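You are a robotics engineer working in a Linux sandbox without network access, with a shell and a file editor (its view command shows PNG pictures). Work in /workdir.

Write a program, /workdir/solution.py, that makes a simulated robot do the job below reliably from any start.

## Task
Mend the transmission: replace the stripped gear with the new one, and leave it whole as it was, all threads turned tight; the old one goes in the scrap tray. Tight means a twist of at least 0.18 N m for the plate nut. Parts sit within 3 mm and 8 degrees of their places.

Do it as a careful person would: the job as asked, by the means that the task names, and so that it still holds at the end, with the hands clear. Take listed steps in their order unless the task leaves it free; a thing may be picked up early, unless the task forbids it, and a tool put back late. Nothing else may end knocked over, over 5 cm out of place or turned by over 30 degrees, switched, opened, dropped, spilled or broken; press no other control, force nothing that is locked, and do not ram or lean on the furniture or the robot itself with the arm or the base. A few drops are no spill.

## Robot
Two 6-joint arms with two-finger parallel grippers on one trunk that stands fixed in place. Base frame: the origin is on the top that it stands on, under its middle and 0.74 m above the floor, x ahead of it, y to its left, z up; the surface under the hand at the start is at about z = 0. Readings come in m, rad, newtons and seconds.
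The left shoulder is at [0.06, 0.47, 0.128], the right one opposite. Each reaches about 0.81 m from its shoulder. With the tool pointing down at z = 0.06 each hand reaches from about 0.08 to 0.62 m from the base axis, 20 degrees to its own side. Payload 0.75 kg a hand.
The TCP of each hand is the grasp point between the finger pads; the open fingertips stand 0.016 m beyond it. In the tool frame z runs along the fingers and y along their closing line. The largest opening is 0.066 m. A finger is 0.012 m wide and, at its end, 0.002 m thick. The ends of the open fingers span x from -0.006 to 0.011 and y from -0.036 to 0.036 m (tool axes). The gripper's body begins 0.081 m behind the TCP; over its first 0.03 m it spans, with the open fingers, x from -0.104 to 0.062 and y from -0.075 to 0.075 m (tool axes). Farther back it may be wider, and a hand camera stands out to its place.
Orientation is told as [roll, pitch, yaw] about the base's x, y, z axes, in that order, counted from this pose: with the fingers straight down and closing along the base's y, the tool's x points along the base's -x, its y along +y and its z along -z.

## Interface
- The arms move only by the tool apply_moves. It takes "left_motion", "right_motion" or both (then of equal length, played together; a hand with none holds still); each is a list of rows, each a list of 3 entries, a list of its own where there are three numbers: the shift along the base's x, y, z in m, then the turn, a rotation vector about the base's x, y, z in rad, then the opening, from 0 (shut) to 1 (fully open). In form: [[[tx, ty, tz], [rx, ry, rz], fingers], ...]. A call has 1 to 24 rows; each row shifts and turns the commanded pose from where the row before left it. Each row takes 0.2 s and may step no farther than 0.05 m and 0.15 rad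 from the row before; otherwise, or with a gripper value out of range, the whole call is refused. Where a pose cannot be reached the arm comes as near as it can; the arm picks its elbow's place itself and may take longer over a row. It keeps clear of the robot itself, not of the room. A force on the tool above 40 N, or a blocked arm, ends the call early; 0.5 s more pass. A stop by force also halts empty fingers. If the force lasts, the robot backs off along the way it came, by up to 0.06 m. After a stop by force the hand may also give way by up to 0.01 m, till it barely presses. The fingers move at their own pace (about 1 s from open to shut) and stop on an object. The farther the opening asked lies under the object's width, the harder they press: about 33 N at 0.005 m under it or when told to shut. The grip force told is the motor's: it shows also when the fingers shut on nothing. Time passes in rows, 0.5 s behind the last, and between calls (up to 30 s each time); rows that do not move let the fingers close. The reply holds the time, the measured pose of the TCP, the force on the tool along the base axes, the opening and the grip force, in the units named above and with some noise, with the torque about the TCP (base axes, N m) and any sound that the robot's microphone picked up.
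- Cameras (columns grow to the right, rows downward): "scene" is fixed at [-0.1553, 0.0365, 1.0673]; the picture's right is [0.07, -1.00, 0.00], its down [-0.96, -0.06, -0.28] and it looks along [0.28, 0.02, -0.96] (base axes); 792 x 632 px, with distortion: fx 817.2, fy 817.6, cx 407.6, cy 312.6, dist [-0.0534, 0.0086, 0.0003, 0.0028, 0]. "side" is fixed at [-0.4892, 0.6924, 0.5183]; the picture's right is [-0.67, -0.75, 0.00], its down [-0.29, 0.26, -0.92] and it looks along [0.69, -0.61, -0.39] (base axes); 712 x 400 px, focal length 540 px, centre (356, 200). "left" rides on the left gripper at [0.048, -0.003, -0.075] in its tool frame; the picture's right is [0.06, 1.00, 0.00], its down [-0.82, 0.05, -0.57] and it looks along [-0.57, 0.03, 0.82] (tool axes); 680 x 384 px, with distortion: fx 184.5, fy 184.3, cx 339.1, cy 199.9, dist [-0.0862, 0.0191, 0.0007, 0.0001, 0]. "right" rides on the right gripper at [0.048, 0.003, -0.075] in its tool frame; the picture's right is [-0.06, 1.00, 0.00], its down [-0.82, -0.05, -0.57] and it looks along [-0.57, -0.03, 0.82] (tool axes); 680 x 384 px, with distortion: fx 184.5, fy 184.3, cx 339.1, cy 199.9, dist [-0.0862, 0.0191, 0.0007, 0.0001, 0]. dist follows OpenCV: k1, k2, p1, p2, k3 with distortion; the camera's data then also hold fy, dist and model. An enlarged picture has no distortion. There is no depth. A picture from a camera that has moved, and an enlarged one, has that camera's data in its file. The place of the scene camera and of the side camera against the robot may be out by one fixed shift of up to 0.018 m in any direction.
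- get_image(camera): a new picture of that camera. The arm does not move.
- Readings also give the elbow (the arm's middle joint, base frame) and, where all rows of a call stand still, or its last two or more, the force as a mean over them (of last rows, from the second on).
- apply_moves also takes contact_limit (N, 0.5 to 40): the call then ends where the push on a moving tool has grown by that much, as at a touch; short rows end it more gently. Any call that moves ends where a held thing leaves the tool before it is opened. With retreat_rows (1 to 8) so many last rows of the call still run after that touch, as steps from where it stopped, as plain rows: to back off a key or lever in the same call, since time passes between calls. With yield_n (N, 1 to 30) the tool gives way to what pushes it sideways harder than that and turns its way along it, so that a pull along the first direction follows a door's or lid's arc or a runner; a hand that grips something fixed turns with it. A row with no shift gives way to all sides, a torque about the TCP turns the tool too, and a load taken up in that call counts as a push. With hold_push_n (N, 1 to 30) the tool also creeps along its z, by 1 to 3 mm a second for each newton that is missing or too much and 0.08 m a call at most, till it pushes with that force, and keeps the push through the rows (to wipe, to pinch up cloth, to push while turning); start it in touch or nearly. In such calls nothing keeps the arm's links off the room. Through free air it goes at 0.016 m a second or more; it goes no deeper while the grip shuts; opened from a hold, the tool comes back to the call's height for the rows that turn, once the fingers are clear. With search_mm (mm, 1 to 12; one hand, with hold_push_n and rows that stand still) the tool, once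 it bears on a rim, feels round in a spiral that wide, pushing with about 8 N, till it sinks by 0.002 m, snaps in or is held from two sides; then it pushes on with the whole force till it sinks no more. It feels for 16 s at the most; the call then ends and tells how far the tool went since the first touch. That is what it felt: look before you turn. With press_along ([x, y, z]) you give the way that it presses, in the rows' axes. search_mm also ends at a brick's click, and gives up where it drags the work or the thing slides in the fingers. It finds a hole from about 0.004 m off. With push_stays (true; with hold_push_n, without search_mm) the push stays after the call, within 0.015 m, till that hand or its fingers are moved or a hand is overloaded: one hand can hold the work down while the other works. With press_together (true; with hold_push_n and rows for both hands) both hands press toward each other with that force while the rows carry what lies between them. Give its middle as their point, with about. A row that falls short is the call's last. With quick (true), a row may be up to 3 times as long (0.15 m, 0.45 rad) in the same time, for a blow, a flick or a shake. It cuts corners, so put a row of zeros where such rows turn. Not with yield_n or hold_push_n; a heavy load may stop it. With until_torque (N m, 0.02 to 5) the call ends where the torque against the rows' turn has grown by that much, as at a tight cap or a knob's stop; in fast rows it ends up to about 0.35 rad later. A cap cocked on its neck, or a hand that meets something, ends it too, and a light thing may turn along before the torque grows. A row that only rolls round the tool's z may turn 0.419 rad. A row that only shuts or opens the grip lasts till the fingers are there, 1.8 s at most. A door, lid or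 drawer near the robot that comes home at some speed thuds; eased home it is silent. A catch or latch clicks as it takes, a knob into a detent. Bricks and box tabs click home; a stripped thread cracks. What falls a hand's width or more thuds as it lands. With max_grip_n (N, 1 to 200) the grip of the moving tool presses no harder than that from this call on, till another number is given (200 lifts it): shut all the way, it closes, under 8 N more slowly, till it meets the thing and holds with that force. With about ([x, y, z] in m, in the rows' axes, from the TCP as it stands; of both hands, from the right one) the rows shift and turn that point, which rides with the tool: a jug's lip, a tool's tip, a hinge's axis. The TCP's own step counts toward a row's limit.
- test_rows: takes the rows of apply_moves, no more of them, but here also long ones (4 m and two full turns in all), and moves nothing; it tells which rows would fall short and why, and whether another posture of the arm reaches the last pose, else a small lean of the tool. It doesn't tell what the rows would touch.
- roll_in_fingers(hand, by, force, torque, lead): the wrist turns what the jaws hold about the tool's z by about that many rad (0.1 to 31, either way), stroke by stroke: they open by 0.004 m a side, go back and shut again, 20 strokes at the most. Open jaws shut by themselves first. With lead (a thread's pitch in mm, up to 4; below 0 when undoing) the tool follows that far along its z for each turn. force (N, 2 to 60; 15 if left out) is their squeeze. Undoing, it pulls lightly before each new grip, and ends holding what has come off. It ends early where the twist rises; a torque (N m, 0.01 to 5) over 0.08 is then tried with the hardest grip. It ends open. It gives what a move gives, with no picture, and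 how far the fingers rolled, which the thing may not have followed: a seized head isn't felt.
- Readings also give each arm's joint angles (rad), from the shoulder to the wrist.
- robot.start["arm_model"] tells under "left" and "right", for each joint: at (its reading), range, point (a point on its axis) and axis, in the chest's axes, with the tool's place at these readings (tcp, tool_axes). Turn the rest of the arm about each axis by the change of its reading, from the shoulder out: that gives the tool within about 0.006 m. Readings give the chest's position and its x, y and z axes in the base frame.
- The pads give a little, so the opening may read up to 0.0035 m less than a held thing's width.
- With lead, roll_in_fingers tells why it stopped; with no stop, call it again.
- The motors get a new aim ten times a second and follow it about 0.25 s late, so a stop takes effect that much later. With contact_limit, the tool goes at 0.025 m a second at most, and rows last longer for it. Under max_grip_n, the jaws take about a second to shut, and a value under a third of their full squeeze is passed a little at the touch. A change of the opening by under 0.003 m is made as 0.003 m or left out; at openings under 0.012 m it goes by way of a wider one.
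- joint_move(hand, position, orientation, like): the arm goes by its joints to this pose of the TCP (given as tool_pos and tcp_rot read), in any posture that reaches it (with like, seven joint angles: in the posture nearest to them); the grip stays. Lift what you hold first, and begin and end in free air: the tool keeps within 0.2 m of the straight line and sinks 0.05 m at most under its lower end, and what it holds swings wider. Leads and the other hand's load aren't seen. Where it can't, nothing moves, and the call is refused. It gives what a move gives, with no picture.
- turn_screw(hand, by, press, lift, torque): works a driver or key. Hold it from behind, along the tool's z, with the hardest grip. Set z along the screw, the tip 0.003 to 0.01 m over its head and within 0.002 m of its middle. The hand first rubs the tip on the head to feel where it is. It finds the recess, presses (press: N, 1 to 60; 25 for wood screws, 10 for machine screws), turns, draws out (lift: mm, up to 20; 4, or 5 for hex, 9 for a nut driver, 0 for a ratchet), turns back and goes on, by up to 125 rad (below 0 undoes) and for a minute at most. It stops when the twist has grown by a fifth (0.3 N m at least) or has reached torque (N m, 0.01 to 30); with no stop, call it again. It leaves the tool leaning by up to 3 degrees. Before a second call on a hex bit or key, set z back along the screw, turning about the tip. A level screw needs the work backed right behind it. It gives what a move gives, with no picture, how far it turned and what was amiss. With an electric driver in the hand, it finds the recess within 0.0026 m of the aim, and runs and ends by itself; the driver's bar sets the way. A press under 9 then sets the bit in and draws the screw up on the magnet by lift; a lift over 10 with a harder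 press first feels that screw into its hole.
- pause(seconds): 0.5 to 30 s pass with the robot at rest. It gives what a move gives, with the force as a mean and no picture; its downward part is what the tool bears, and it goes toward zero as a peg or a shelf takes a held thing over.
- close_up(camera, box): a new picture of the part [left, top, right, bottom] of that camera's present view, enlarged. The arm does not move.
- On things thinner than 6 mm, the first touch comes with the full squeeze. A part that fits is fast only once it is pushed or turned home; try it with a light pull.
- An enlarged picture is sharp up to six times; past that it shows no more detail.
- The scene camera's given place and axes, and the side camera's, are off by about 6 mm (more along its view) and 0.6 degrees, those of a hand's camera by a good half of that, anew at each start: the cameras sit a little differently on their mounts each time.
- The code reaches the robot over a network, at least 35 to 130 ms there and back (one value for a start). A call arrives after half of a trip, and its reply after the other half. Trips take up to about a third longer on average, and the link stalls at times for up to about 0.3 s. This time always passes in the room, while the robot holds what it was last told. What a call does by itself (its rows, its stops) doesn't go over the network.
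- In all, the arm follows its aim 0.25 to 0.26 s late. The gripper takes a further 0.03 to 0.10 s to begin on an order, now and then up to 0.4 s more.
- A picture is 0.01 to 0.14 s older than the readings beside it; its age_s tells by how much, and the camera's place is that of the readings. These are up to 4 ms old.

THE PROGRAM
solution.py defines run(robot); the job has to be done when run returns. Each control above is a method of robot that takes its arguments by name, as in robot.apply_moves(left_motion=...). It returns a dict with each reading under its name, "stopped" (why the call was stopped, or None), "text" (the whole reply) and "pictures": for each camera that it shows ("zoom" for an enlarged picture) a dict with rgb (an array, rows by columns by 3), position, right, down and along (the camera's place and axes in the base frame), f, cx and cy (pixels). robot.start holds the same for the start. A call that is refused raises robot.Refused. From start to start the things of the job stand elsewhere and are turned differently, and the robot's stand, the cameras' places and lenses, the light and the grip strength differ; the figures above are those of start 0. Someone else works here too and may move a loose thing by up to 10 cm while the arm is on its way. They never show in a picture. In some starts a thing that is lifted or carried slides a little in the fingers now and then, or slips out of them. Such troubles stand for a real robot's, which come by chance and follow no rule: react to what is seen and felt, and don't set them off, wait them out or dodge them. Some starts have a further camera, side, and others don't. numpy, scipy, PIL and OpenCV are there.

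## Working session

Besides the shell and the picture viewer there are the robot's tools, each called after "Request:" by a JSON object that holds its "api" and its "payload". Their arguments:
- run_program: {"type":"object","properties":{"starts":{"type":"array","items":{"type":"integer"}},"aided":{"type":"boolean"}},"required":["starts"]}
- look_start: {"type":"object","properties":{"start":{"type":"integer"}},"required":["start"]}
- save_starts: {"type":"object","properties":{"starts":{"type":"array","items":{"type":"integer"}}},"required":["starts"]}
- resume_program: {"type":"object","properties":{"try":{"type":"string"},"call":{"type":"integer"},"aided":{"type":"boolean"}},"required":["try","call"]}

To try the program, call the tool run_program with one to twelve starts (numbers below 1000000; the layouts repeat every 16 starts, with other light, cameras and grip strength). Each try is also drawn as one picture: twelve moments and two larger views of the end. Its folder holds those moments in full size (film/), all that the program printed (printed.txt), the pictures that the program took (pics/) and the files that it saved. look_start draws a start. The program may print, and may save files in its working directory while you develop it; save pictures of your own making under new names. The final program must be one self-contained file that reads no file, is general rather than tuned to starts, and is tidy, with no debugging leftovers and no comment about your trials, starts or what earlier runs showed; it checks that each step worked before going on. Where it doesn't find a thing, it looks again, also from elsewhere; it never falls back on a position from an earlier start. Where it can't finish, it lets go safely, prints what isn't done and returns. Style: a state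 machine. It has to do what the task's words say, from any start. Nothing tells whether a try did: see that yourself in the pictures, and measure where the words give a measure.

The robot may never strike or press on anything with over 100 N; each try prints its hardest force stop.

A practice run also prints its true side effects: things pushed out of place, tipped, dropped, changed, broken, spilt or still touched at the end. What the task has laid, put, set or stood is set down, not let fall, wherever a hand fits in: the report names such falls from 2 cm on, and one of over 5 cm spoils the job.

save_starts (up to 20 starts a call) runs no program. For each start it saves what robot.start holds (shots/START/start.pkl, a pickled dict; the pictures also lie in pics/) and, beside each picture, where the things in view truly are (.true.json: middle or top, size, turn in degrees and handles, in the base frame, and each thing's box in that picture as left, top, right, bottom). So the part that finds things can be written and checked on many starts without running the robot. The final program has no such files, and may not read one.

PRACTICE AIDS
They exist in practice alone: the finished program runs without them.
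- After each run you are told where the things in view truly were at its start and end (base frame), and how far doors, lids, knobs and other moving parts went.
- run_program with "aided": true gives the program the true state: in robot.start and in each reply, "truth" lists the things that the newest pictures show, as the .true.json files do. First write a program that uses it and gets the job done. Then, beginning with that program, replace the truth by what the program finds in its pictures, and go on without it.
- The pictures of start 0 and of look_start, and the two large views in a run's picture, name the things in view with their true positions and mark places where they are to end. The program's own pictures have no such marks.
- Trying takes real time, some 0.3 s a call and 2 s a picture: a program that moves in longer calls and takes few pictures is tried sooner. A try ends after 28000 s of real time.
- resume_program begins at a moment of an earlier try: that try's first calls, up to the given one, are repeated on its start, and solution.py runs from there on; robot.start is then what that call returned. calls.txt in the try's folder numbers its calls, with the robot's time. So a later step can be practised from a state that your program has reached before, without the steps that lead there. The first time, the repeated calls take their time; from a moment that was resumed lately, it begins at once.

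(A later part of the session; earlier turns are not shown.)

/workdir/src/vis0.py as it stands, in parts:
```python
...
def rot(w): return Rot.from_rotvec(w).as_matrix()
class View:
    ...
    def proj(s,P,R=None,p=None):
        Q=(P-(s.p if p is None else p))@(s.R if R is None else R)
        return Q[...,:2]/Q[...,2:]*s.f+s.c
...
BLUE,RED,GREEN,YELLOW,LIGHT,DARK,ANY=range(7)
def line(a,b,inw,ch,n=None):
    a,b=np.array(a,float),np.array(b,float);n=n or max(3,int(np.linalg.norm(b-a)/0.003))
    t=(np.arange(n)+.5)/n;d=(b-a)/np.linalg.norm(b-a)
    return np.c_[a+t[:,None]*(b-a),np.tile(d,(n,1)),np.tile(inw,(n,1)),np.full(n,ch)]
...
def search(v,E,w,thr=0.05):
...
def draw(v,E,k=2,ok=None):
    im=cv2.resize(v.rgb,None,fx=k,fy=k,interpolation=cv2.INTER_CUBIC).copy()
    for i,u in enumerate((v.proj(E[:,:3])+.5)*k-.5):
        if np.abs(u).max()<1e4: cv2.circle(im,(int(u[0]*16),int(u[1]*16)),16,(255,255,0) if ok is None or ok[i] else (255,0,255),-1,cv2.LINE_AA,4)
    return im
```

```bash
cd /workdir; cat > src/kin0.py <<'E'
import sys;sys.path.insert(0,'src')
from vis0 import *
import pickle
IDX=[0,1,3,4,5,6]
def fk(am,q,chest=np.array([0,0,.128])):
    R=np.eye(3);t=np.zeros(3);A=[];P=[]
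    for j in IDX:
        a=np.array(am['axis'][j]);a=a/np.linalg.norm(a);p=np.array(am['point'][j])
        A.append(R@a);P.append(R@p+t+chest)
        r=rot(a*(q[j]-am['at'][j]));t=R@(p-r@p)+t;R=R@r
    return np.array(A),np.array(P),R@np.array(am['tcp'])+t+chest,R@np.array(am['tool_axes']).T
if __name__=='__main__':
    np.set_printoptions(precision=2,suppress=True,linewidth=200)
    D=pickle.load(open('pics/poses.pkl','rb'))
    for k,(s,side) in enumerate([(0,'left'),(0,'right'),(9,'left'),(9,'right')]):
        st=pickle.load(open(f'shots/{s}/start.pkl','rb'));am=st['arm_model'][side]
        d=D[35*k:35*k+35];M=[];y=[];Js=[];fe=[]
        for x in d:
            o=x['o'];A,P,tcp,Rt=fk(am,o[side+'_joint angles']);fe.append(tcp-o[side+'_tool_pos'])
            c=np.array(o[side+'_tool_pos'])+Rt@[0,0,.07]
            w=Rot.from_matrix(x['R']@x['R0'].T).as_rotvec();t=x['p']+rot(w)@(c-x['p0'])-c
            J=np.vstack([A.T,np.cross(A,c-P).T]);Js.append(J)
            Mm=np.block([[Rt,np.zeros((3,3))],[np.cross(Rt.T,c-x['p0']).T,Rt]])
            M.append(np.hstack([J,Mm]));y.append(np.r_[w,t])
        print(s,side,'fk err',np.abs(fe).max(0)*1e3)
        W=np.array([1/.002]*3+[1/.0004]*3);A=np.vstack([m*W[:,None] for m in M]);b=np.concatenate([a*W for a in y])
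        pr=np.diag([1/.05]*6+[1/.004]*3+[1/.002]*3)
        x=np.linalg.lstsq(np.vstack([A,pr]),np.r_[b,np.zeros(12)],rcond=None)[0]
        print('dq deg',np.degrees(x[:6]),'mount',np.degrees(x[6:9]),x[9:]*1e3)
        res=np.array([a-m@x for a,m in zip(y,M)]);print('rms',np.degrees(res[:,:3].std(0)),res[:,3:].std(0)*1e3)
        if k in (0,):
            for r,J,xx in zip(res,Js,d): print(np.degrees(r[:3]),r[3:]*1e3,'| dq',np.degrees(np.linalg.solve(J,r)),xx['o'][side+'_contact_force'],xx['o'][side+'_moment'])
        print('dq rms',np.degrees(np.std([np.linalg.solve(J,r) for r,J in zip(res,Js)],0)))
E
python3 src/kin0.py
```

```text
0 left fk err [0.81 0.4  0.69]
dq deg [ 0.29 -0.5  -0.1   0.13 -0.91  0.74] mount [-0.27  0.17 -0.03] [2.85 2.31 1.19]
rms [0.06 0.17 0.05] [0.21 0.25 0.25]
[ 0.04  0.05 -0.07] [-0.29 -0.23 -0.09] | dq [ 0.02  0.07 -0.07  0.04  0.04 -0.05] [1.6, -7.3, 1.4] [0.16, 0.07, 0.04]
[-0.05 -0.14  0.04] [ 0.01  0.42 -0.06] | dq [ 0.06 -0.17  0.26 -0.13 -0.18  0.08] [2.3, -7.9, 3.8] [0.16, 0.0, -0.01]
[ 0.11  0.26 -0.04] [-0.3  -0.62  0.23] | dq [-0.11  0.23 -0.37  0.25  0.26 -0.19] [1.0, -8.3, 1.6] [0.13, 0.1, 0.03]
[-0.05  0.1   0.01] [0.23 0.03 0.27] | dq [-0.09 -0.03 -0.01  0.11  0.   -0.06] [-1.6, 7.6, -4.0] [-0.13, -0.08, -0.01]
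[ 0.15 -0.14  0.04] [-0.14  0.29 -0.04] | dq [ 0.12  0.05 -0.04 -0.17  0.12  0.13] [1.4, -8.5, 2.3] [0.13, 0.09, 0.05]
[-0.11 -0.14  0.1 ] [-0.05  0.68 -0.42] | dq [ 0.05 -0.43  0.79 -0.12 -0.5   0.11] [-1.5, 9.2, -4.8] [-0.12, -0.08, 0.01]
[ 0.1   0.34 -0.01] [ 0.31 -0.27  0.56] | dq [-0.26  0.19 -0.38  0.35  0.33 -0.27] [0.6, -8.0, 2.6] [0.17, 0.08, -0.05]
[-0.03 -0.19  0.08] [-0.14  0.22 -0.25] | dq [ 0.12 -0.16  0.3  -0.18 -0.2   0.16] [-1.7, 6.7, -4.5] [-0.16, -0.01, -0.01]
[ 0.05  0.28 -0.07] [ 0.32 -0.42  0.4 ] | dq [-0.22  0.17 -0.32  0.25  0.21 -0.28] [1.3, -7.2, 3.0] [0.14, 0.1, 0.02]
[-0.16  0.14  0.1 ] [ 0.41 -0.11  0.01] | dq [-0.14 -0.19  0.32  0.16 -0.27 -0.  ] [-2.3, 10.7, -5.2] [-0.14, -0.07, 0.05]
[-0.04  0.1   0.12] [ 0.35  0.05 -0.26] | dq [-0.1  -0.08  0.19  0.11 -0.14  0.04] [0.2, -2.1, 3.2] [0.16, -0.01, -0.01]
[-0.03  0.26  0.01] [ 0.42 -0.16  0.32] | dq [-0.22  0.06 -0.17  0.24  0.09 -0.18] [1.1, -9.5, 3.3] [0.17, 0.03, -0.02]
[-0.01 -0.21  0.05] [ 0.03  0.26 -0.3 ] | dq [ 0.12 -0.12  0.23 -0.22 -0.18  0.15] [2.6, -8.5, 2.9] [0.13, 0.03, -0.01]
[ 0.1  -0.12 -0.03] [-0.08  0.11 -0.42] | dq [ 0.11  0.03  0.03 -0.15 -0.    0.07] [1.8, -7.0, 1.6] [-0.08, -0.06, 0.06]
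[-0.08 -0.2   0.1 ] [0.07 0.31 0.06] | dq [ 0.09 -0.23  0.36 -0.2  -0.26  0.14] [-1.5, 8.1, -5.7] [-0.14, -0.02, 0.0]
[ 0.   -0.15  0.01] [-0.05  0.21  0.03] | dq [ 0.09 -0.07  0.11 -0.15 -0.06  0.1 ] [2.6, -9.9, 2.5] [0.14, 0.1, 0.01]
[ 0.06  0.3  -0.  ] [ 0.1  -0.42  0.42] | dq [-0.19  0.19 -0.34  0.28  0.26 -0.18] [1.4, -8.6, 0.6] [-0.13, -0.1, 0.01]
[-0.01 -0.12  0.02] [ 0.16  0.09 -0.53] | dq [ 0.05 -0.07  0.2  -0.12 -0.18  0.06] [0.0, -0.6, -3.5] [-0.12, -0.07, 0.05]
[ 0.09 -0.2   0.05] [-0.19  0.11 -0.28] | dq [ 0.15  0.02  0.03 -0.23  0.01  0.19] [-1.1, 6.5, -2.5] [0.1, 0.05, 0.02]
[-0.07 -0.18  0.02] [-0.33  0.14 -0.1 ] | dq [ 0.13 -0.18  0.3  -0.17 -0.23  0.12] [-1.4, 2.1, -0.5] [0.0, -0.06, 0.02]
[-0.02 -0.08 -0.01] [ 0.02  0.15 -0.13] | dq [ 0.04 -0.07  0.11 -0.07 -0.08  0.03] [2.0, -8.0, 2.7] [0.12, 0.07, 0.02]
[-0.09  0.51 -0.02] [ 0.19 -0.16  0.41] | dq [-0.33  0.01 -0.11  0.53  0.05 -0.33] [-0.5, 6.0, -2.1] [0.13, 0.06, -0.03]
[-0.01 -0.03 -0.04] [-0.03 -0.03 -0.03] | dq [ 0.02 -0.01  0.02 -0.03 -0.03 -0.01] [1.2, -8.6, 0.1] [-0.15, -0.05, -0.02]
[-0.02 -0.05 -0.04] [-0.24  0.1  -0.02] | dq [ 0.05 -0.06  0.09 -0.04 -0.06  0.01] [1.4, -9.8, 1.8] [0.06, -0.03, -0.04]
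[ 0.02 -0.02 -0.04] [-0.1   0.07  0.05] | dq [ 0.02 -0.   -0.01 -0.02  0.03 -0.02] [-0.4, 3.0, -1.7] [-0.06, -0.04, 0.06]
[-0.03 -0.03 -0.03] [-0.19  0.    0.06] | dq [ 0.04 -0.04  0.04 -0.02 -0.04  0.  ] [-1.1, 6.5, -2.8] [-0.12, -0.06, 0.02]
[ 0.   -0.01 -0.01] [-0.26 -0.23  0.09] | dq [ 0.05  0.04 -0.07 -0.01  0.04  0.03] [1.8, -9.4, 2.4] [0.15, 0.01, 0.02]
[ 0.02 -0.03 -0.02] [-0.15  0.03  0.04] | dq [ 0.04  0.   -0.01 -0.03  0.03  0.02] [1.6, -9.1, 1.9] [0.13, 0.03, 0.01]
[ 0.03 -0.03 -0.01] [-0.03  0.06 -0.17] | dq [ 0.02  0.01  0.02 -0.03 -0.01  0.02] [-0.7, 1.0, -3.3] [-0.13, -0.06, 0.03]
[-0.03 -0.02 -0.02] [-0.14 -0.19 -0.09] | dq [ 0.03  0.    0.01 -0.01 -0.05  0.01] [1.7, -9.4, 2.6] [0.15, -0.04, 0.01]
[ 0.03 -0.05 -0.01] [-0.1  -0.07  0.01] | dq [ 0.05  0.03 -0.04 -0.05  0.03  0.04] [-1.4, 7.2, -3.7] [-0.19, 0.03, -0.01]
[ 0.01 -0.03 -0.02] [-0.1  -0.12 -0.09] | dq [ 0.03  0.02 -0.01 -0.03 -0.01  0.01] [1.6, -6.5, 2.7] [0.13, 0.07, 0.01]
[ 0.04 -0.02 -0.02] [-0.34 -0.1  -0.05] | dq [ 0.06  0.04 -0.06 -0.02  0.05  0.04] [-0.6, 3.7, -2.3] [-0.12, -0.09, 0.01]
[ 0.03 -0.05 -0.03] [0.03 0.1  0.11] | dq [ 0.03 -0.   -0.02 -0.05  0.04 -0.01] [-1.1, -1.0, -0.1] [0.18, -0.01, 0.02]
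[ 0.01 -0.05 -0.02] [ 0.01 -0.   -0.  ] | dq [ 0.03  0.   -0.01 -0.05  0.01  0.01] [-0.3, 1.3, -0.4] [0.04, 0.02, -0.02]
dq rms [0.12 0.13 0.22 0.17 0.16 0.13]
0 right fk err [0.59 0.44 0.86]
dq deg [-0.64  0.29 -0.66  1.49  1.43 -3.8 ] mount [-0.11  0.29  0.01] [-3.56 -2.51 -6.15]
rms [0.45 0.24 0.1 ] [0.54 1.52 1.61]
dq rms [0.2  0.76 1.17 0.24 0.88 0.27]
9 left fk err [0.84 0.43 0.86]
dq deg [ 1.6  -0.18  0.59 -1.34 -3.17  2.74] mount [-0.01  0.06 -0.02] [ 6.43 -0.12 -0.25]
rms [0.09 0.24 0.04] [0.56 0.41 0.28]
dq rms [0.18 0.17 0.26 0.23 0.19 0.16]
9 right fk err [0.68 0.45 0.87]
dq deg [-1.34 -0.76 -0.04  5.12 -0.04 -0.66] mount [-0.26 -0.16  0.  ] [1.43 0.07 3.08]
rms [0.4  0.22 0.12] [0.38 0.86 0.67]
dq rms [0.18 0.51 0.81 0.26 0.68 0.26]
```

```bash
cd /workdir; cat > src/kin1.py <<'E'
import sys;sys.path.insert(0,'src')
from kin0 import *
np.set_printoptions(precision=2,suppress=True,linewidth=200)
D=pickle.load(open('pics/poses.pkl','rb'))
img=np.full((900,1500,3),255,np.uint8)
for k,(s,side) in enumerate([(0,'left'),(0,'right'),(9,'left'),(9,'right')]):
    st=pickle.load(open(f'shots/{s}/start.pkl','rb'));am=st['arm_model'][side]
    d=D[35*k:35*k+35];M=[];y=[];Js=[];X=[]
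    for x in d:
        o=x['o'];q=o[side+'_joint angles'];A,P,tcp,Rt=fk(am,q)
        c=np.array(o[side+'_tool_pos'])+Rt@[0,0,.07]
        w=Rot.from_matrix(x['R']@x['R0'].T).as_rotvec();t=x['p']+rot(w)@(c-x['p0'])-c
        J=np.vstack([A.T,np.cross(A,c-P).T]);Js.append(J)
        Mm=np.block([[Rt,np.zeros((3,3))],[np.cross(Rt.T,c-x['p0']).T,Rt]])
        com=tcp+Rt@[-.01,0,-.12];tau=np.cross(A,com-P)@[0,0,-1]
        X.append(np.r_[np.array(q)[IDX],tau[3:5]])
        M.append((J,Mm));y.append(np.r_[w,t])
    X=np.array(X);Xc=X-X.mean(0)
    W=np.array([1/.001]*3+[1/.0002]*3)
    def fit(ex):
        A=np.vstack([np.hstack([J,Mm]+[J[:,j:j+1]*f[i] for j,f in ex])*W[:,None] for i,(J,Mm) in enumerate(M)]);b=np.concatenate([a*W for a in y])
        pr=np.diag([1/.05]*6+[1/.004]*3+[1/.002]*3+[.1]*len(ex))
        x=np.linalg.lstsq(np.vstack([A,pr]),np.r_[b,np.zeros(len(pr))],rcond=None)[0]
        r=(b-A@x).reshape(-1,6);return np.sqrt((r**2).mean()),x,r/W
    ex=[];names=[];print(s,side,fit(ex)[0])
    for it in range(5):
        c=[]
        for j in range(6):
            for i in range(8):
                c.append((fit(ex+[(j,Xc[:,i])])[0],j,f'x{i}',Xc[:,i]))
            for i in (6,7):
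                for th in np.arange(-.01,.011,.002):
                  for sc in (.001,.004):
                    f=np.tanh((X[:,i]-th)/sc);c.append((fit(ex+[(j,f)])[0],j,f'tanh x{i} {th:.3f} {sc}',f))
        b=min(c,key=lambda a:a[0]);ex.append((b[1],b[3]));e,x,r=fit(ex);print('  ',round(b[0],2),'joint',b[1],b[2],np.degrees(x[12:]),np.degrees(r[:,:3].std(0)),r[:,3:].std(0)*1e3,'mount',x[9:12]*1e3)
E
python3 src/kin1.py
```

```text
0 left 1.5861381095236142
   1.49 joint 3 x0 [1.08] [0.06 0.14 0.05] [0.34 0.22 0.25] mount [2.77 2.12 1.46]
   1.32 joint 0 x0 [ 2.49 -1.37] [0.06 0.1  0.08] [0.23 0.23 0.24] mount [2.83 2.43 0.84]
   1.19 joint 5 x0 [ 3.32 -2.24 -2.16] [0.07 0.09 0.05] [0.19 0.24 0.24] mount [2.83 2.64 0.72]
   1.13 joint 2 x0 [ 3.3  -2.21 -2.12 -0.56] [0.08 0.09 0.05] [0.19 0.18 0.17] mount [2.84 2.62 0.93]
   1.07 joint 5 x2 [ 3.34 -2.23 -2.24 -0.62 -0.29] [0.08 0.09 0.02] [0.19 0.17 0.16] mount [2.95 2.61 1.16]
0 right 5.9478226456929395
   5.78 joint 1 x5 [-0.27] [0.45 0.23 0.11] [0.58 1.5  1.45] mount [-2.81 -2.47 -6.41]
   5.67 joint 1 tanh x6 0.000 0.001 [-0.24 -8.28] [0.46 0.23 0.11] [0.59 1.5  1.33] mount [-2.57 -2.43 -6.35]
   5.6 joint 1 x3 [ -0.27 -11.19  -1.11] [0.47 0.23 0.11] [0.58 1.5  1.21] mount [-2.92 -2.52 -6.34]
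   5.5 joint 1 x6 [  -0.1    -8.     -9.14 -107.81] [0.48 0.23 0.11] [0.58 1.49 1.06] mount [-2.91 -2.68 -6.34]
   5.37 joint 1 tanh x7 0.010 0.004 [  -0.19   -6.    -13.78 -166.63   -0.24] [0.47 0.22 0.11] [0.58 1.48 0.97] mount [-2.87 -2.59 -6.44]
9 left 2.386735330727439
   2.19 joint 0 x1 [-0.51] [0.09 0.24 0.06] [0.33 0.39 0.27] mount [ 6.12 -0.17  0.25]
   1.96 joint 3 x4 [-0.87  0.88] [0.08 0.2  0.08] [0.25 0.38 0.27] mount [ 5.92 -0.13  0.29]
   1.84 joint 3 tanh x7 0.010 0.004 [-0.81  0.72 -0.19] [0.08 0.17 0.08] [0.31 0.35 0.27] mount [ 5.69 -0.28  0.28]
   1.72 joint 5 x1 [-1.04  0.83 -0.19 -0.95] [0.08 0.17 0.04] [0.29 0.35 0.26] mount [ 5.34 -0.28  0.13]
   1.62 joint 0 tanh x7 0.010 0.001 [-1.09  0.82 -0.35 -0.93  0.11] [0.09 0.15 0.05] [0.22 0.35 0.26] mount [ 5.35 -0.19  0.15]
9 right 4.112760761589264
   3.86 joint 4 x2 [-0.96] [0.35 0.23 0.12] [0.37 0.83 0.67] mount [ 1.5   0.56 -0.84]
   3.79 joint 3 x0 [-0.91  1.37] [0.34 0.19 0.12] [0.5  0.83 0.68] mount [1.41 0.69 0.04]
   3.68 joint 0 x0 [-1.01  3.18 -1.73] [0.34 0.15 0.14] [0.42 0.82 0.69] mount [ 1.47  0.44 -1.65]
   3.6 joint 5 x2 [-0.99  3.42 -1.95 -0.7 ] [0.34 0.15 0.1 ] [0.41 0.83 0.69] mount [ 1.63  0.4  -1.32]
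   3.54 joint 1 x5 [-1.    3.41 -1.97 -0.77 -0.13] [0.34 0.15 0.1 ] [0.43 0.84 0.59] mount [ 2.05  0.46 -1.28]
```

```bash
cd /workdir; sed -i 's/if k in (0,):/if k in (1,2):/; s/print(np.degrees(r\[:3\]),r\[3:\]\*1e3,.*$/print(np.degrees(r[:3]),r[3:]*1e3,"|",xx["p"].round(3)*1e3,round(xx["med"],2),xx["n"])/' src/kin0.py; python3 src/kin0.py | grep -v '^\[' ; python3 src/kin0.py | grep '^\[' | sed -n '1,23p;36,58p'
```

```text
0 left fk err [0.81 0.4  0.69]
dq deg [ 0.29 -0.5  -0.1   0.13 -0.91  0.74] mount [-0.27  0.17 -0.03] [2.85 2.31 1.19]
rms [0.06 0.17 0.05] [0.21 0.25 0.25]
dq rms [0.12 0.13 0.22 0.17 0.16 0.13]
0 right fk err [0.59 0.44 0.86]
dq deg [-0.64  0.29 -0.66  1.49  1.43 -3.8 ] mount [-0.11  0.29  0.01] [-3.56 -2.51 -6.15]
rms [0.45 0.24 0.1 ] [0.54 1.52 1.61]
dq rms [0.2  0.76 1.17 0.24 0.88 0.27]
9 left fk err [0.84 0.43 0.86]
dq deg [ 1.6  -0.18  0.59 -1.34 -3.17  2.74] mount [-0.01  0.06 -0.02] [ 6.43 -0.12 -0.25]
rms [0.09 0.24 0.04] [0.56 0.41 0.28]
dq rms [0.18 0.17 0.26 0.23 0.19 0.16]
9 right fk err [0.68 0.45 0.87]
dq deg [-1.34 -0.76 -0.04  5.12 -0.04 -0.66] mount [-0.26 -0.16  0.  ] [1.43 0.07 3.08]
rms [0.4  0.22 0.12] [0.38 0.86 0.67]
dq rms [0.18 0.51 0.81 0.26 0.68 0.26]
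[-0.08  0.23  0.1 ] [-0.23  2.13 -5.65] | [143. -34. 323.] 0.16 287
[-0.11  0.95  0.08] [ 1.48  1.39 -2.03] | [113. -10. 273.] 0.26 245
[ 0.12 -0.05  0.  ] [ 0.36 -0.09  0.39] | [ 99.  -1. 295.] 0.11 344
[-0.16 -0.14  0.16] [ 0.06 -1.53  1.25] | [128. -63. 291.] 0.12 347
[ 0.14 -0.12  0.09] [-0.09 -1.63 -0.11] | [ 87. -75. 289.] 0.13 247
[-0.25  0.42  0.11] [ 1.07  2.51 -5.41] | [113. -39. 310.] 0.13 276
[ 0.05  0.04 -0.09] [ 0.18 -0.6   0.61] | [ 81.   9. 334.] 0.1 353
[ 0.04 -0.03  0.08] [-0.26 -0.36  0.14] | [ 98. -25. 278.] 0.09 287
[ 0.14 -0.06  0.09] [ 0.4  -0.25  0.09] | [105. -33. 281.] 0.16 312
[-0.15 -0.18  0.03] [-0.2  -1.07  1.06] | [138. -66. 343.] 0.16 354
[ 0.07 -0.02  0.04] [-0.31 -0.72  0.38] | [ 85. -15. 282.] 0.1 308
[-2.26  0.24 -0.47] [-0.58  7.42  3.22] | [ 76. -43. 320.] 0.17 223
[-0.06 -0.22 -0.05] [-0.47 -0.23  0.93] | [128.  -3. 325.] 0.17 345
[ 0.08  0.16 -0.02] [-0.11 -0.51  0.36] | [ 71.  -7. 309.] 0.12 301
[1.28 0.4  0.22] [ 1.35 -0.57 -2.55] | [ 71. -88. 316.] 0.17 219
[-0.01  0.22 -0.02] [0.41 0.16 0.86] | [ 71. -19. 287.] 0.13 311
[-0.08  0.22 -0.03] [ 0.26  0.42 -0.11] | [ 75. -83. 288.] 0.19 187
[-0.   -0.18 -0.02] [0.08 0.33 0.66] | [136.  -0. 331.] 0.18 316
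[0.17 0.15 0.04] [ 0.23 -0.04  0.05] | [ 67. -33. 277.] 0.14 299
[0.23 0.08 0.02] [ 0.65 -0.13 -0.07] | [ 89. -45. 324.] 0.1 302
[-0.   -0.02 -0.08] [0.27 0.35 0.16] | [ 91.   6. 284.] 0.13 279
[0.09 0.17 0.01] [0.88 0.22 0.43] | [ 79. -19. 302.] 0.1 294
[ 0.11 -0.09  0.01] [-0.27 -0.52  0.42] | [ 97.  -3. 294.] 0.13 343
[ 0.05 -0.6   0.01] [-1.12 -0.41 -0.31] | [ 72.  91. 269.] 0.14 331
[-0.1  -0.2  -0.01] [0.26 0.18 0.28] | [107.  32. 302.] 0.1 407
[ 0.2  -0.09 -0.05] [-0.86 -0.42  0.13] | [ 61.  80. 280.] 0.14 346
[-0.05  0.28  0.02] [ 0.44 -0.12  0.31] | [ 64. -14. 321.] 0.12 302
[ 0.02 -0.12  0.08] [-0.8   0.99  0.88] | [110.  36. 296.] 0.13 392
[-0.24  0.05  0.08] [ 0.51  0.82 -0.47] | [ 90. -35. 311.] 0.11 328
[-0.1  -0.09 -0.06] [-0.28 -0.43  0.03] | [ 49.  27. 298.] 0.11 313
[-0.14  0.05  0.06] [0.36 0.67 0.01] | [ 86.  -4. 328.] 0.09 346
[-0.05  0.05  0.03] [-1.26 -0.01  0.16] | [ 54.  50. 308.] 0.09 340
[-0.13  0.44  0.05] [ 0.59  0.13 -0.25] | [ 60. -15. 330.] 0.16 346
[-0.07  0.44  0.03] [ 1.02 -0.05 -0.11] | [ 64. -10. 318.] 0.11 351
[0.06 0.09 0.03] [-0.89 -0.08  0.06] | [ 50.  49. 312.] 0.12 343
[-0.09 -0.22  0.02] [-0.23  0.84  0.18] | [110.  12. 306.] 0.09 357
[ 0.09 -0.07 -0.02] [-0.96 -0.07 -0.13] | [109. 104. 311.] 0.11 382
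[ 0.13 -0.08  0.06] [ 0.83  0.49 -0.76] | [ 99.   7. 323.] 0.14 404
[-0.11 -0.92 -0.05] [ 0.43  0.16 -0.1 ] | [ 84.  14. 284.] 0.25 348
[0.06 0.09 0.01] [-0.61 -0.66 -0.15] | [ 51.  53. 289.] 0.11 323
[ 0.14 -0.12  0.01] [-0.52  0.    0.01] | [107.  75. 314.] 0.09 392
[-0.02 -0.17  0.05] [0.37 0.87 0.55] | [108.   1. 284.] 0.1 342
[ 0.01 -0.01  0.04] [ 0.68  0.32 -0.42] | [ 93.   0. 295.] 0.12 346
[0.22 0.07 0.04] [-0.87 -0.22  0.18] | [ 83.  90. 313.] 0.12 353
[-0.08 -0.06 -0.14] [ 0.06 -0.52 -0.05] | [ 43.   6. 287.] 0.13 299
[-0.03  0.04 -0.01] [-0.1  -0.31 -0.13] | [ 76.  24. 276.] 0.14 345
```

```bash
cd /workdir; cat > src/kin2.py <<'E'
import sys;sys.path.insert(0,'src')
from kin0 import *
np.set_printoptions(precision=1,suppress=True,linewidth=200)
D=pickle.load(open('pics/poses.pkl','rb'))
R0=np.diag([-1.,1,-1])
for k,s in ((0,0),(2,9)):
    side='left';st=pickle.load(open(f'shots/{s}/start.pkl','rb'));am=st['arm_model'][side];prev=None
    for x in D[35*k:35*k+35][:30 if k==0 else 14]:
        o=x['o'];q=np.array(o[side+'_joint angles']);A,P,tcp,Rt=fk(am,q)
        p=np.array(o[side+'_tool_pos']);R=Rot.from_euler('xyz',o[side+'_tcp_rot']).as_matrix()@R0
        J=np.vstack([A.T,np.cross(A,p-P).T])
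        e=np.linalg.solve(J,np.r_[Rot.from_matrix(R@x['cmd'][1].T).as_rotvec(),p-x['cmd'][0]])
        q=q[IDX]
        if prev is not None: print('err mrad',e*1e3,' move',((q-prev)*1e3).round(), 'rotchk',(Rot.from_matrix(R@Rt.T).as_rotvec()*1e3))
        prev=q
    print()
E
python3 src/kin2.py
```

```text
err mrad [  6.2  12.7   4.5 -11.   -2.2   5.6]  move [ -92.  114. -239.  150.  -61.   45.] rotchk [-0.2 -0.9 -1.4]
err mrad [ 3.2  4.7  6.5  1.1 -4.2  5.3]  move [ 138. -147.  246. -157.  -43.  -26.] rotchk [0.4 1.5 0. ]
err mrad [  6.5  -5.6   7.4 -17.5   3.2   4.5]  move [  15.  213. -416.   38.  188.  698.] rotchk [-0.7  0.5 -0.8]
err mrad [  9.7  14.9  -1.8 -13.7   5.    9.9]  move [-108. -136.  264.  -64.  -92. -122.] rotchk [-2.1  0.1 -0. ]
err mrad [  5.3  -5.9   5.3 -18.7   4.   -2.9]  move [  35.  316. -522.  139.  270.  -18.] rotchk [-1.4 -1.   0.4]
err mrad [  2.8  17.1 -13.9 -11.6  17.3   4.8]  move [  75. -339.  562.  -41. -373.   -3.] rotchk [ 0.5 -0.5  0.2]
err mrad [  5.  -13.7  21.2  -9.7  -5.7   4.3]  move [ -75.  218. -417.    3.  293. -197.] rotchk [ 0.1  1.1 -1.3]
err mrad [  7.   12.3   1.7 -13.4   0.4   5.1]  move [  79. -200.  351.  -61.  -56.  131.] rotchk [ 0.5 -0.  -0.2]
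err mrad [  5.7 -15.1  23.2  -6.3 -12.1   1.6]  move [ -41.  399. -681.  145.  279. -407.] rotchk [ 2.  -1.4  0.7]
err mrad [  6.3 -18.4  21.2  -2.  -12.4   4.4]  move [   0.    2.   40.  -21.  -64. -237.] rotchk [-2.2 -0.9  0.7]
err mrad [ 2.9 17.5 -8.8 -0.4  8.  -1.2]  move [  51. -300.  471. -155. -129.  258.] rotchk [ 1.   0.3 -0.8]
err mrad [ 10.9  14.4  -2.6 -15.1   6.7   7.5]  move [-143.  -40.  109.   97. -285.  398.] rotchk [-2.  -1.2  0.4]
err mrad [ 6.2  6.2  1.8 -0.1 -5.8  4.6]  move [ -68. -126.  144.   93.   77. -909.] rotchk [-0.2 -2.1 -1.2]
err mrad [ -0.3 -16.   27.8   3.7 -14.1  -4.8]  move [  91.  302. -483.  -79.   99.  205.] rotchk [ 0.1 -0.2  1.3]
err mrad [ 1.7  9.4 11.7 -5.8 -4.6 -1. ]  move [  26. -100.  281.  -36. -207.  152.] rotchk [ 0.8 -1.7 -1.5]
err mrad [ 0.5 11.1 -1.7 -6.5 -3.7 -2.5]  move [ 52. -82. 105.  43. 157.  67.] rotchk [ 0.4 -0.4 -0.5]
err mrad [ 4.7 13.1 11.6  0.9 -3.3  8.8]  move [-127.  -12.  -68.   14.   10. -398.] rotchk [ 1.1 -0.1 -1. ]
err mrad [  5.8 -11.6  16.3  -8.1  -1.    6. ]  move [  52.   87.  -21. -108. -155.  721.] rotchk [-0.4  0.2 -0.9]
err mrad [ 3.8 -9.6 15.5 -5.1 -5.5  8.7]  move [   0.  114. -206.  113.  176. -355.] rotchk [ 1.   1.6 -0.5]
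err mrad [ 4.4 10.1 -3.9  0.6  6.4  8.3]  move [  -5. -316.  382.  -36.  -78. -120.] rotchk [-1.2 -0.3  1.3]
err mrad [  4.1 -17.7  23.7  -5.   -5.5  -3. ]  move [ 127.  211. -202.  -51.  -33.  366.] rotchk [ 0.1  0.2 -0.7]
err mrad [ 6.2 10.7  6.  -6.4 -8.6  8.1]  move [ -83.   -5.   48.   44.    8. -165.] rotchk [ 1.8 -0.3  1.2]
err mrad [ 4.8  5.4 15.2 -6.1 -9.5 -0.2]  move [-2. -4.  7.  2.  2. -7.] rotchk [ 0.2 -2.2 -0.8]
err mrad [ 3.5 -7.7 24.4 -5.5 -8.5  4.5]  move [ -2. -13.  11.   0.   0.   5.] rotchk [-0.8 -1.8 -1.8]
err mrad [  0.  -20.3  26.5  -4.  -12.1  -2.1]  move [ -2. -13.   0.   0.  -2.  -7.] rotchk [-0.1 -0.2  0.2]
err mrad [ 7.2  7.3 13.9 -4.  -9.8  6.2]  move [  7.  28. -12.   0.   2.   9.] rotchk [-0.8 -0.3 -0.8]
err mrad [ 5.2  5.6 11.1 -4.  -5.3  5.2]  move [-1. -2. -4.  0.  5. -2.] rotchk [ 0.2 -0.2  1.2]
err mrad [  4.8   5.8  19.9  -3.4 -12.1   2.8]  move [ 0. -1. 11.  0. -7.  0.] rotchk [-0.7  0.3 -0.8]
err mrad [  9.3  13.5   1.2 -11.1   2.6   6.1]  move [  3.   8. -20.  -7.  14.   2.] rotchk [ 1.1 -0.1 -0.9]

err mrad [-0.9 16.7 -5.3 -5.   3.4 -2.6]  move [ -99.  122. -253.  157.  -56.   42.] rotchk [1.3 0.6 0.4]
err mrad [-3.2  8.5 -0.2  1.5  1.3 -1.3]  move [ 138. -145.  246. -160.  -39.  -25.] rotchk [-1.1 -0.3  1.6]
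err mrad [  7.1  -0.4  -0.1 -14.8   6.4   3.5]  move [  24.  213. -415.   38.  184.  705.] rotchk [-1.   1.2  1.5]
err mrad [12.7 12.5 -1.1 -9.9  5.7 12.9]  move [-108. -143.  274.  -61.  -98. -117.] rotchk [-0.9 -1.  -0.5]
err mrad [  6.7  -1.5   3.4 -18.    2.2   2.7]  move [  35.  319. -522.  134.  267.  -14.] rotchk [ 1.1  0.1 -0.6]
err mrad [  8.2  16.7 -12.2 -12.1  18.2   8.1]  move [  78. -338.  558.  -43. -367.   -5.] rotchk [ 1.5  0.8 -1.7]
err mrad [  6.   -4.4  -0.3 -12.6   8.8   1.4]  move [ -78.  227. -438.    2.  308. -206.] rotchk [-1.7  0.9  1. ]
err mrad [  5.6  14.8 -12.6  -9.7  13.5  -1.9]  move [  75. -208.  358.  -55.  -58.  128.] rotchk [ 0.8  0.8 -0.6]
err mrad [  4.9 -12.6  22.5  -5.3 -12.8   3. ]  move [ -39.  398. -665.  142.  265. -398.] rotchk [ 0.8 -0.7  0.7]
err mrad [  6.6 -12.    9.4   0.4  -4.    6.7]  move [   0.    5.   30.  -19.  -59. -236.] rotchk [ 0.5 -0.2 -0.4]
err mrad [ 2.9  5.3  8.6 -2.2  1.5 -0.9]  move [  51. -316.  497. -159. -138.  255.] rotchk [-1.4  0.2 -0.7]
err mrad [ 10.6  15.4  -5.5 -16.2  11.    4. ]  move [-143.  -29.   91.   98. -277.  394.] rotchk [-1.6 -1.2  1.3]
err mrad [ 1.4  5.8  5.6 -0.1 -8.9  0.4]  move [ -72. -128.  148.   92.   69. -909.] rotchk [ 3.2  1.  -0.6]
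```

```bash
cd /workdir; python3 - <<'E'
import pickle,cv2,numpy as np
ims=[]
for n in ('004_start0','004_start9'):
    d=pickle.load(open(f'runs/{n}/data.pkl','rb'))
    for i in (35,37,74): ims.append((255*(d[i]['pic']['rgb']/255.)**.6).astype(np.uint8)); print(d[i]['side'],d[i]['o'][d[i]['side']+'_width'])
cv2.imwrite('pics/a.png',np.vstack([np.hstack([ims[i],ims[i+3]]) for i in range(3)])[...,::-1])
E
```

```text
left 0.066
left 0.022
right 0.066
left 0.0659
left 0.022
right 0.0659
```

View /workdir/pics/a.png

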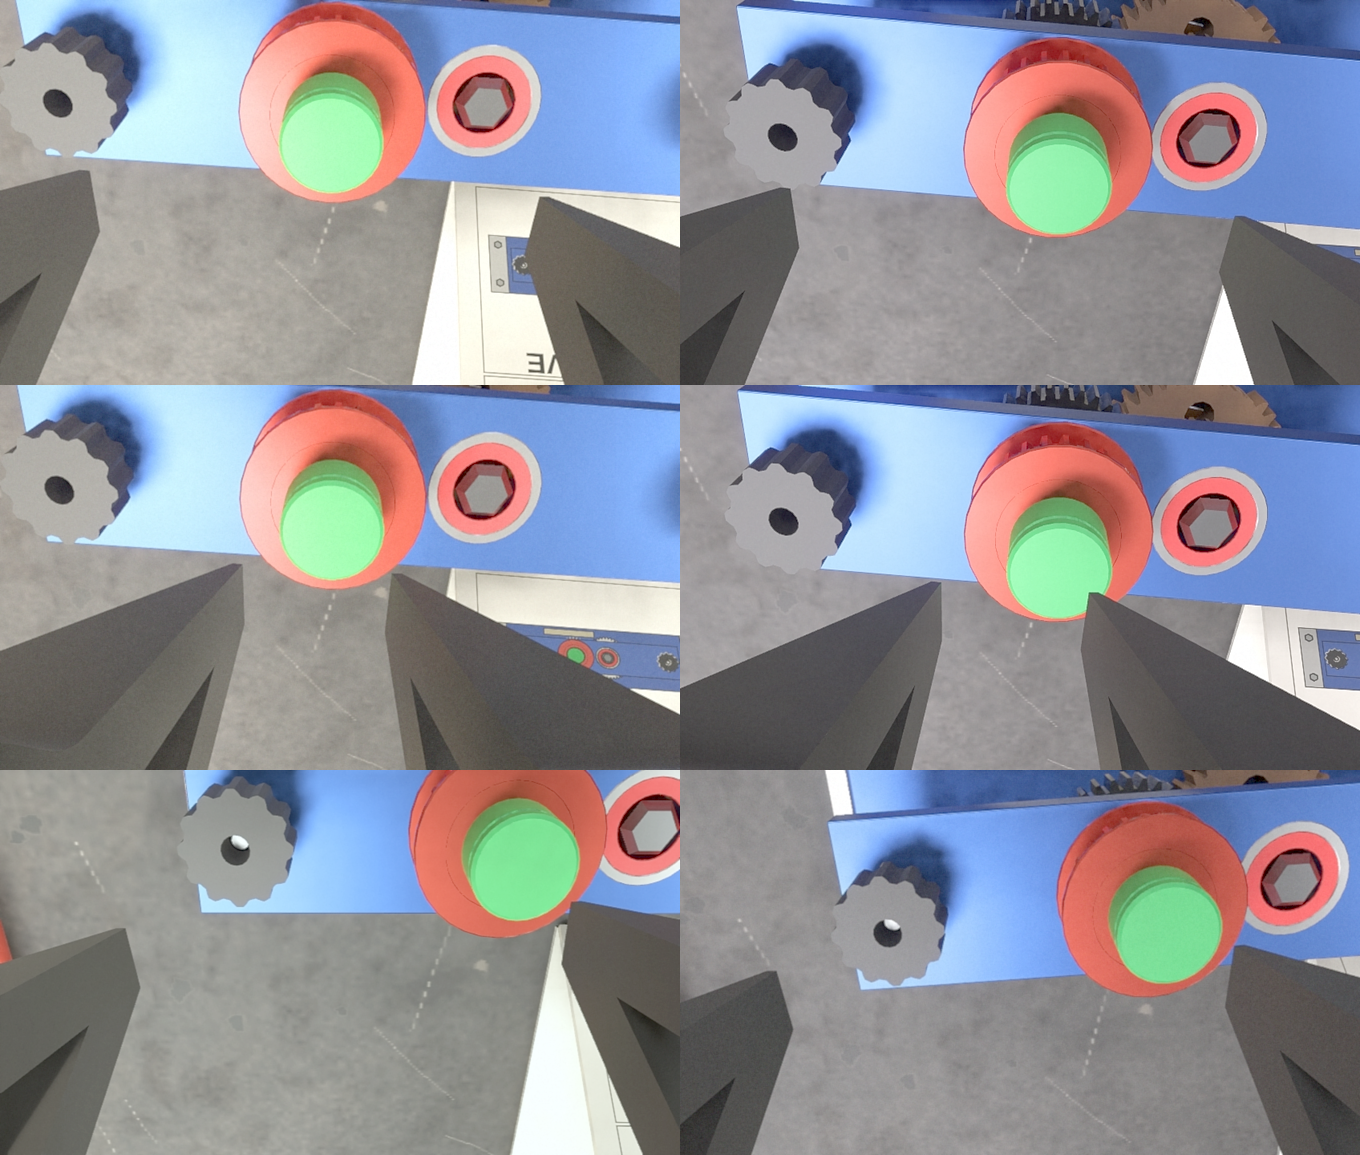

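```bash
cd /workdir; cat > src/fit3.py <<'E'
import sys;sys.path.insert(0,'src')
from vis0 import *
import pickle
from scipy.optimize import least_squares
np.set_printoptions(precision=4,suppress=True,linewidth=200)
R0=np.diag([-1.,1,-1])
mounts={}
for side in('left','right'):
    L=[]
    for s in range(16):
        st=pickle.load(open(f'shots/{s}/start.pkl','rb'));v=View(st['pictures'][side])
        Rt=Rot.from_euler('xyz',st[side+'_tcp_rot']).as_matrix()@R0
        L.append(np.r_[Rt.T@(v.p-st[side+'_tool_pos']),Rot.from_matrix(Rt.T@v.R).as_rotvec(),v.f,v.c,st['pictures'][side]['rgb'].shape[:2]])
    L=np.array(L);print(side,L.mean(0),L.std(0));mounts[side]=(rot(L.mean(0)[3:6]),L.mean(0)[:3])
m=dict(xa=.0055,xb=-.0055,e=0.,t=.002,dx1=.25,dy1=.6,dx2=-.25,dy2=0.)
def fingers(m,w):
    E=[]
    for s in(-1,1):
        y=s*(w/2+m['e']);A=np.array([m['xa'],y,.016]);B=np.array([m['xb'],y,.016]);C=A+[0,s*m['t'],0]
        d1=np.array([m['dx1'],s*m['dy1'],-1]);d2=np.array([m['dx2'],s*m['dy2'],-1])
        E+=[line(A-[.001,0,0],B+[.001,0,0],[0,s,0],DARK,12),line(C+d1*.001,C+d1*.018,[-1,0,0],DARK,20),line(B+d2*.001,B+d2*.018,[0,s,0],DARK,20),line(A+[0,s*.0005,0],C-[0,s*.0005,0],[0,0,-1],DARK,2)]
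    return np.vstack(E)
G=[]
for n in ('004_start0','004_start9'):
    d=pickle.load(open(f'runs/{n}/data.pkl','rb'))
    for i0 in (35,74):
        g=[]
        for i in range(i0,i0+3):
            v=View(d[i]['pic']);side=d[i]['side'];v.R,v.p=mounts[side];v.R0,v.p0=mounts[side];v.w=d[i]['o'][side+'_width'];g.append(v)
        G.append(g)
pts=[[(90,170),(99,232),(541,197),(528,254)],[(125,158),(139,219),(573,132),(562,195)],[(110,187),(119,247),(556,216),(540,270)],[(96,201),(113,257),(558,176),(546,238)]]
T=[]
for g,p in zip(G,pts):
    v=g[0];P=np.array([[.0055,-.033,.016],[-.0055,-.033,.016],[.0055,.033,.016],[-.0055,.033,.016]])
    r=least_squares(lambda t:(v.proj(P,v.R0,v.p0+t)-p).ravel(),np.zeros(3),x_scale=1e-3);print(r.x,r.fun);T.append(np.r_[0,0,0,r.x])
T=np.array(T);keys=list(m)
for w in (25,20,15,10,6,4,3,2,2):
    C=[]
    for g,t in zip(G,T):
        for v in g:
            v.R=rot(t[:3])@v.R0;v.p=v.p0+t[3:];C.append(search(v,fingers(m,v.w),w))
    def f(x):
        mm=dict(zip(keys,x));TT=x[len(keys):].reshape(-1,6);r=[];k=0
        for g,t in zip(G,TT):
            for v in g:
                q,n,ok=C[k];k+=1
                r.append(((v.proj(fingers(mm,v.w)[:,:3],rot(t[:3])@v.R0,v.p0+t[3:])-q)*n).sum(1)[ok])
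        return np.concatenate(r+[TT[:,:3].ravel()/.004*.5,[(mm['xa']+mm['xb'])*1e5]])
    r=least_squares(f,np.r_[[m[k] for k in keys],T.ravel()],loss='cauchy',f_scale=w*.15,x_scale='jac',max_nfev=8)
    m=dict(zip(keys,r.x));T=r.x[len(keys):].reshape(-1,6);print(w,np.median(abs(r.fun)),r.x[:len(keys)])
print(T*1e3)
cv2.imwrite('pics/a.png',np.vstack([np.hstack([draw(v,fingers(m,v.w),1) for v in (g[0],g[2])]) for g in G[:2]])[...,::-1])
E
python3 src/fit3.py
```

```text
left [  0.048   -0.0028  -0.0745  -0.4899  -0.461    1.4595 184.5    338.6    199.4    384.     680.    ] [0.0004 0.0003 0.0001 0.0015 0.0012 0.0011 0.     0.     0.     0.     0.    ]
right [  0.048    0.0028  -0.0745  -0.4689  -0.4972   1.5745 184.5    338.6    199.4    384.     680.    ] [0.0002 0.0002 0.0001 0.0012 0.0011 0.0011 0.     0.     0.     0.     0.    ]
[-0.0007  0.0029  0.0003] [-0.4265 -1.8395  1.3679  2.9474  1.2796 -3.8017 -2.2951  3.0344]
[-0.0048 -0.002  -0.0037] [-0.9405 -2.6245  1.7991  1.8949 -0.8163 -2.2336  0.0867  3.2542]
[0.0019 0.0002 0.0005] [ 0.1931 -0.7565  0.5976  4.05    0.1748 -5.4765 -1.0065  2.5049]
[-0.0011  0.0015  0.0024] [-0.3394 -3.2958  1.5792  5.3904 -1.8478 -3.6492  0.7793  2.0521]
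25 0.44387937717212717 [ 0.0054 -0.0054  0.      0.0002  0.1988  0.3829 -0.2439  0.0674]
20 0.39548322435213545 [ 0.0054 -0.0054  0.      0.0005  0.2103  0.4325 -0.2557  0.0697]
15 0.19149589183724505 [ 0.005  -0.005  -0.0001  0.0016  0.2016  0.4478 -0.3389  0.0947]
10 0.17976441976240293 [ 0.005  -0.005  -0.0001  0.0015  0.1962  0.4593 -0.3473  0.097 ]
6 0.17130426831018475 [ 0.005  -0.005  -0.0001  0.0016  0.1963  0.4593 -0.3478  0.0973]
4 0.16644823946562531 [ 0.005  -0.005  -0.0001  0.0016  0.1958  0.4605 -0.3487  0.0976]
3 0.16064600809319018 [ 0.005  -0.005  -0.0001  0.0016  0.1951  0.4618 -0.3504  0.0981]
2 0.14477803712224752 [ 0.005  -0.005  -0.0001  0.0016  0.1925  0.4661 -0.3545  0.0991]
2 0.147764215148384 [ 0.005  -0.005  -0.0001  0.0016  0.1923  0.4664 -0.3544  0.0991]
[[-4.3177 -1.6608 -4.7203 -0.566   2.398   0.3138]
 [ 2.7393  4.011   2.7965 -5.404  -1.4773 -3.9888]
 [ 0.8189  1.0466 -8.0327  1.6638 -0.0544  0.8106]
 [-1.1709 -2.9934 -0.5509 -0.9713  1.5422  2.5504]]
```

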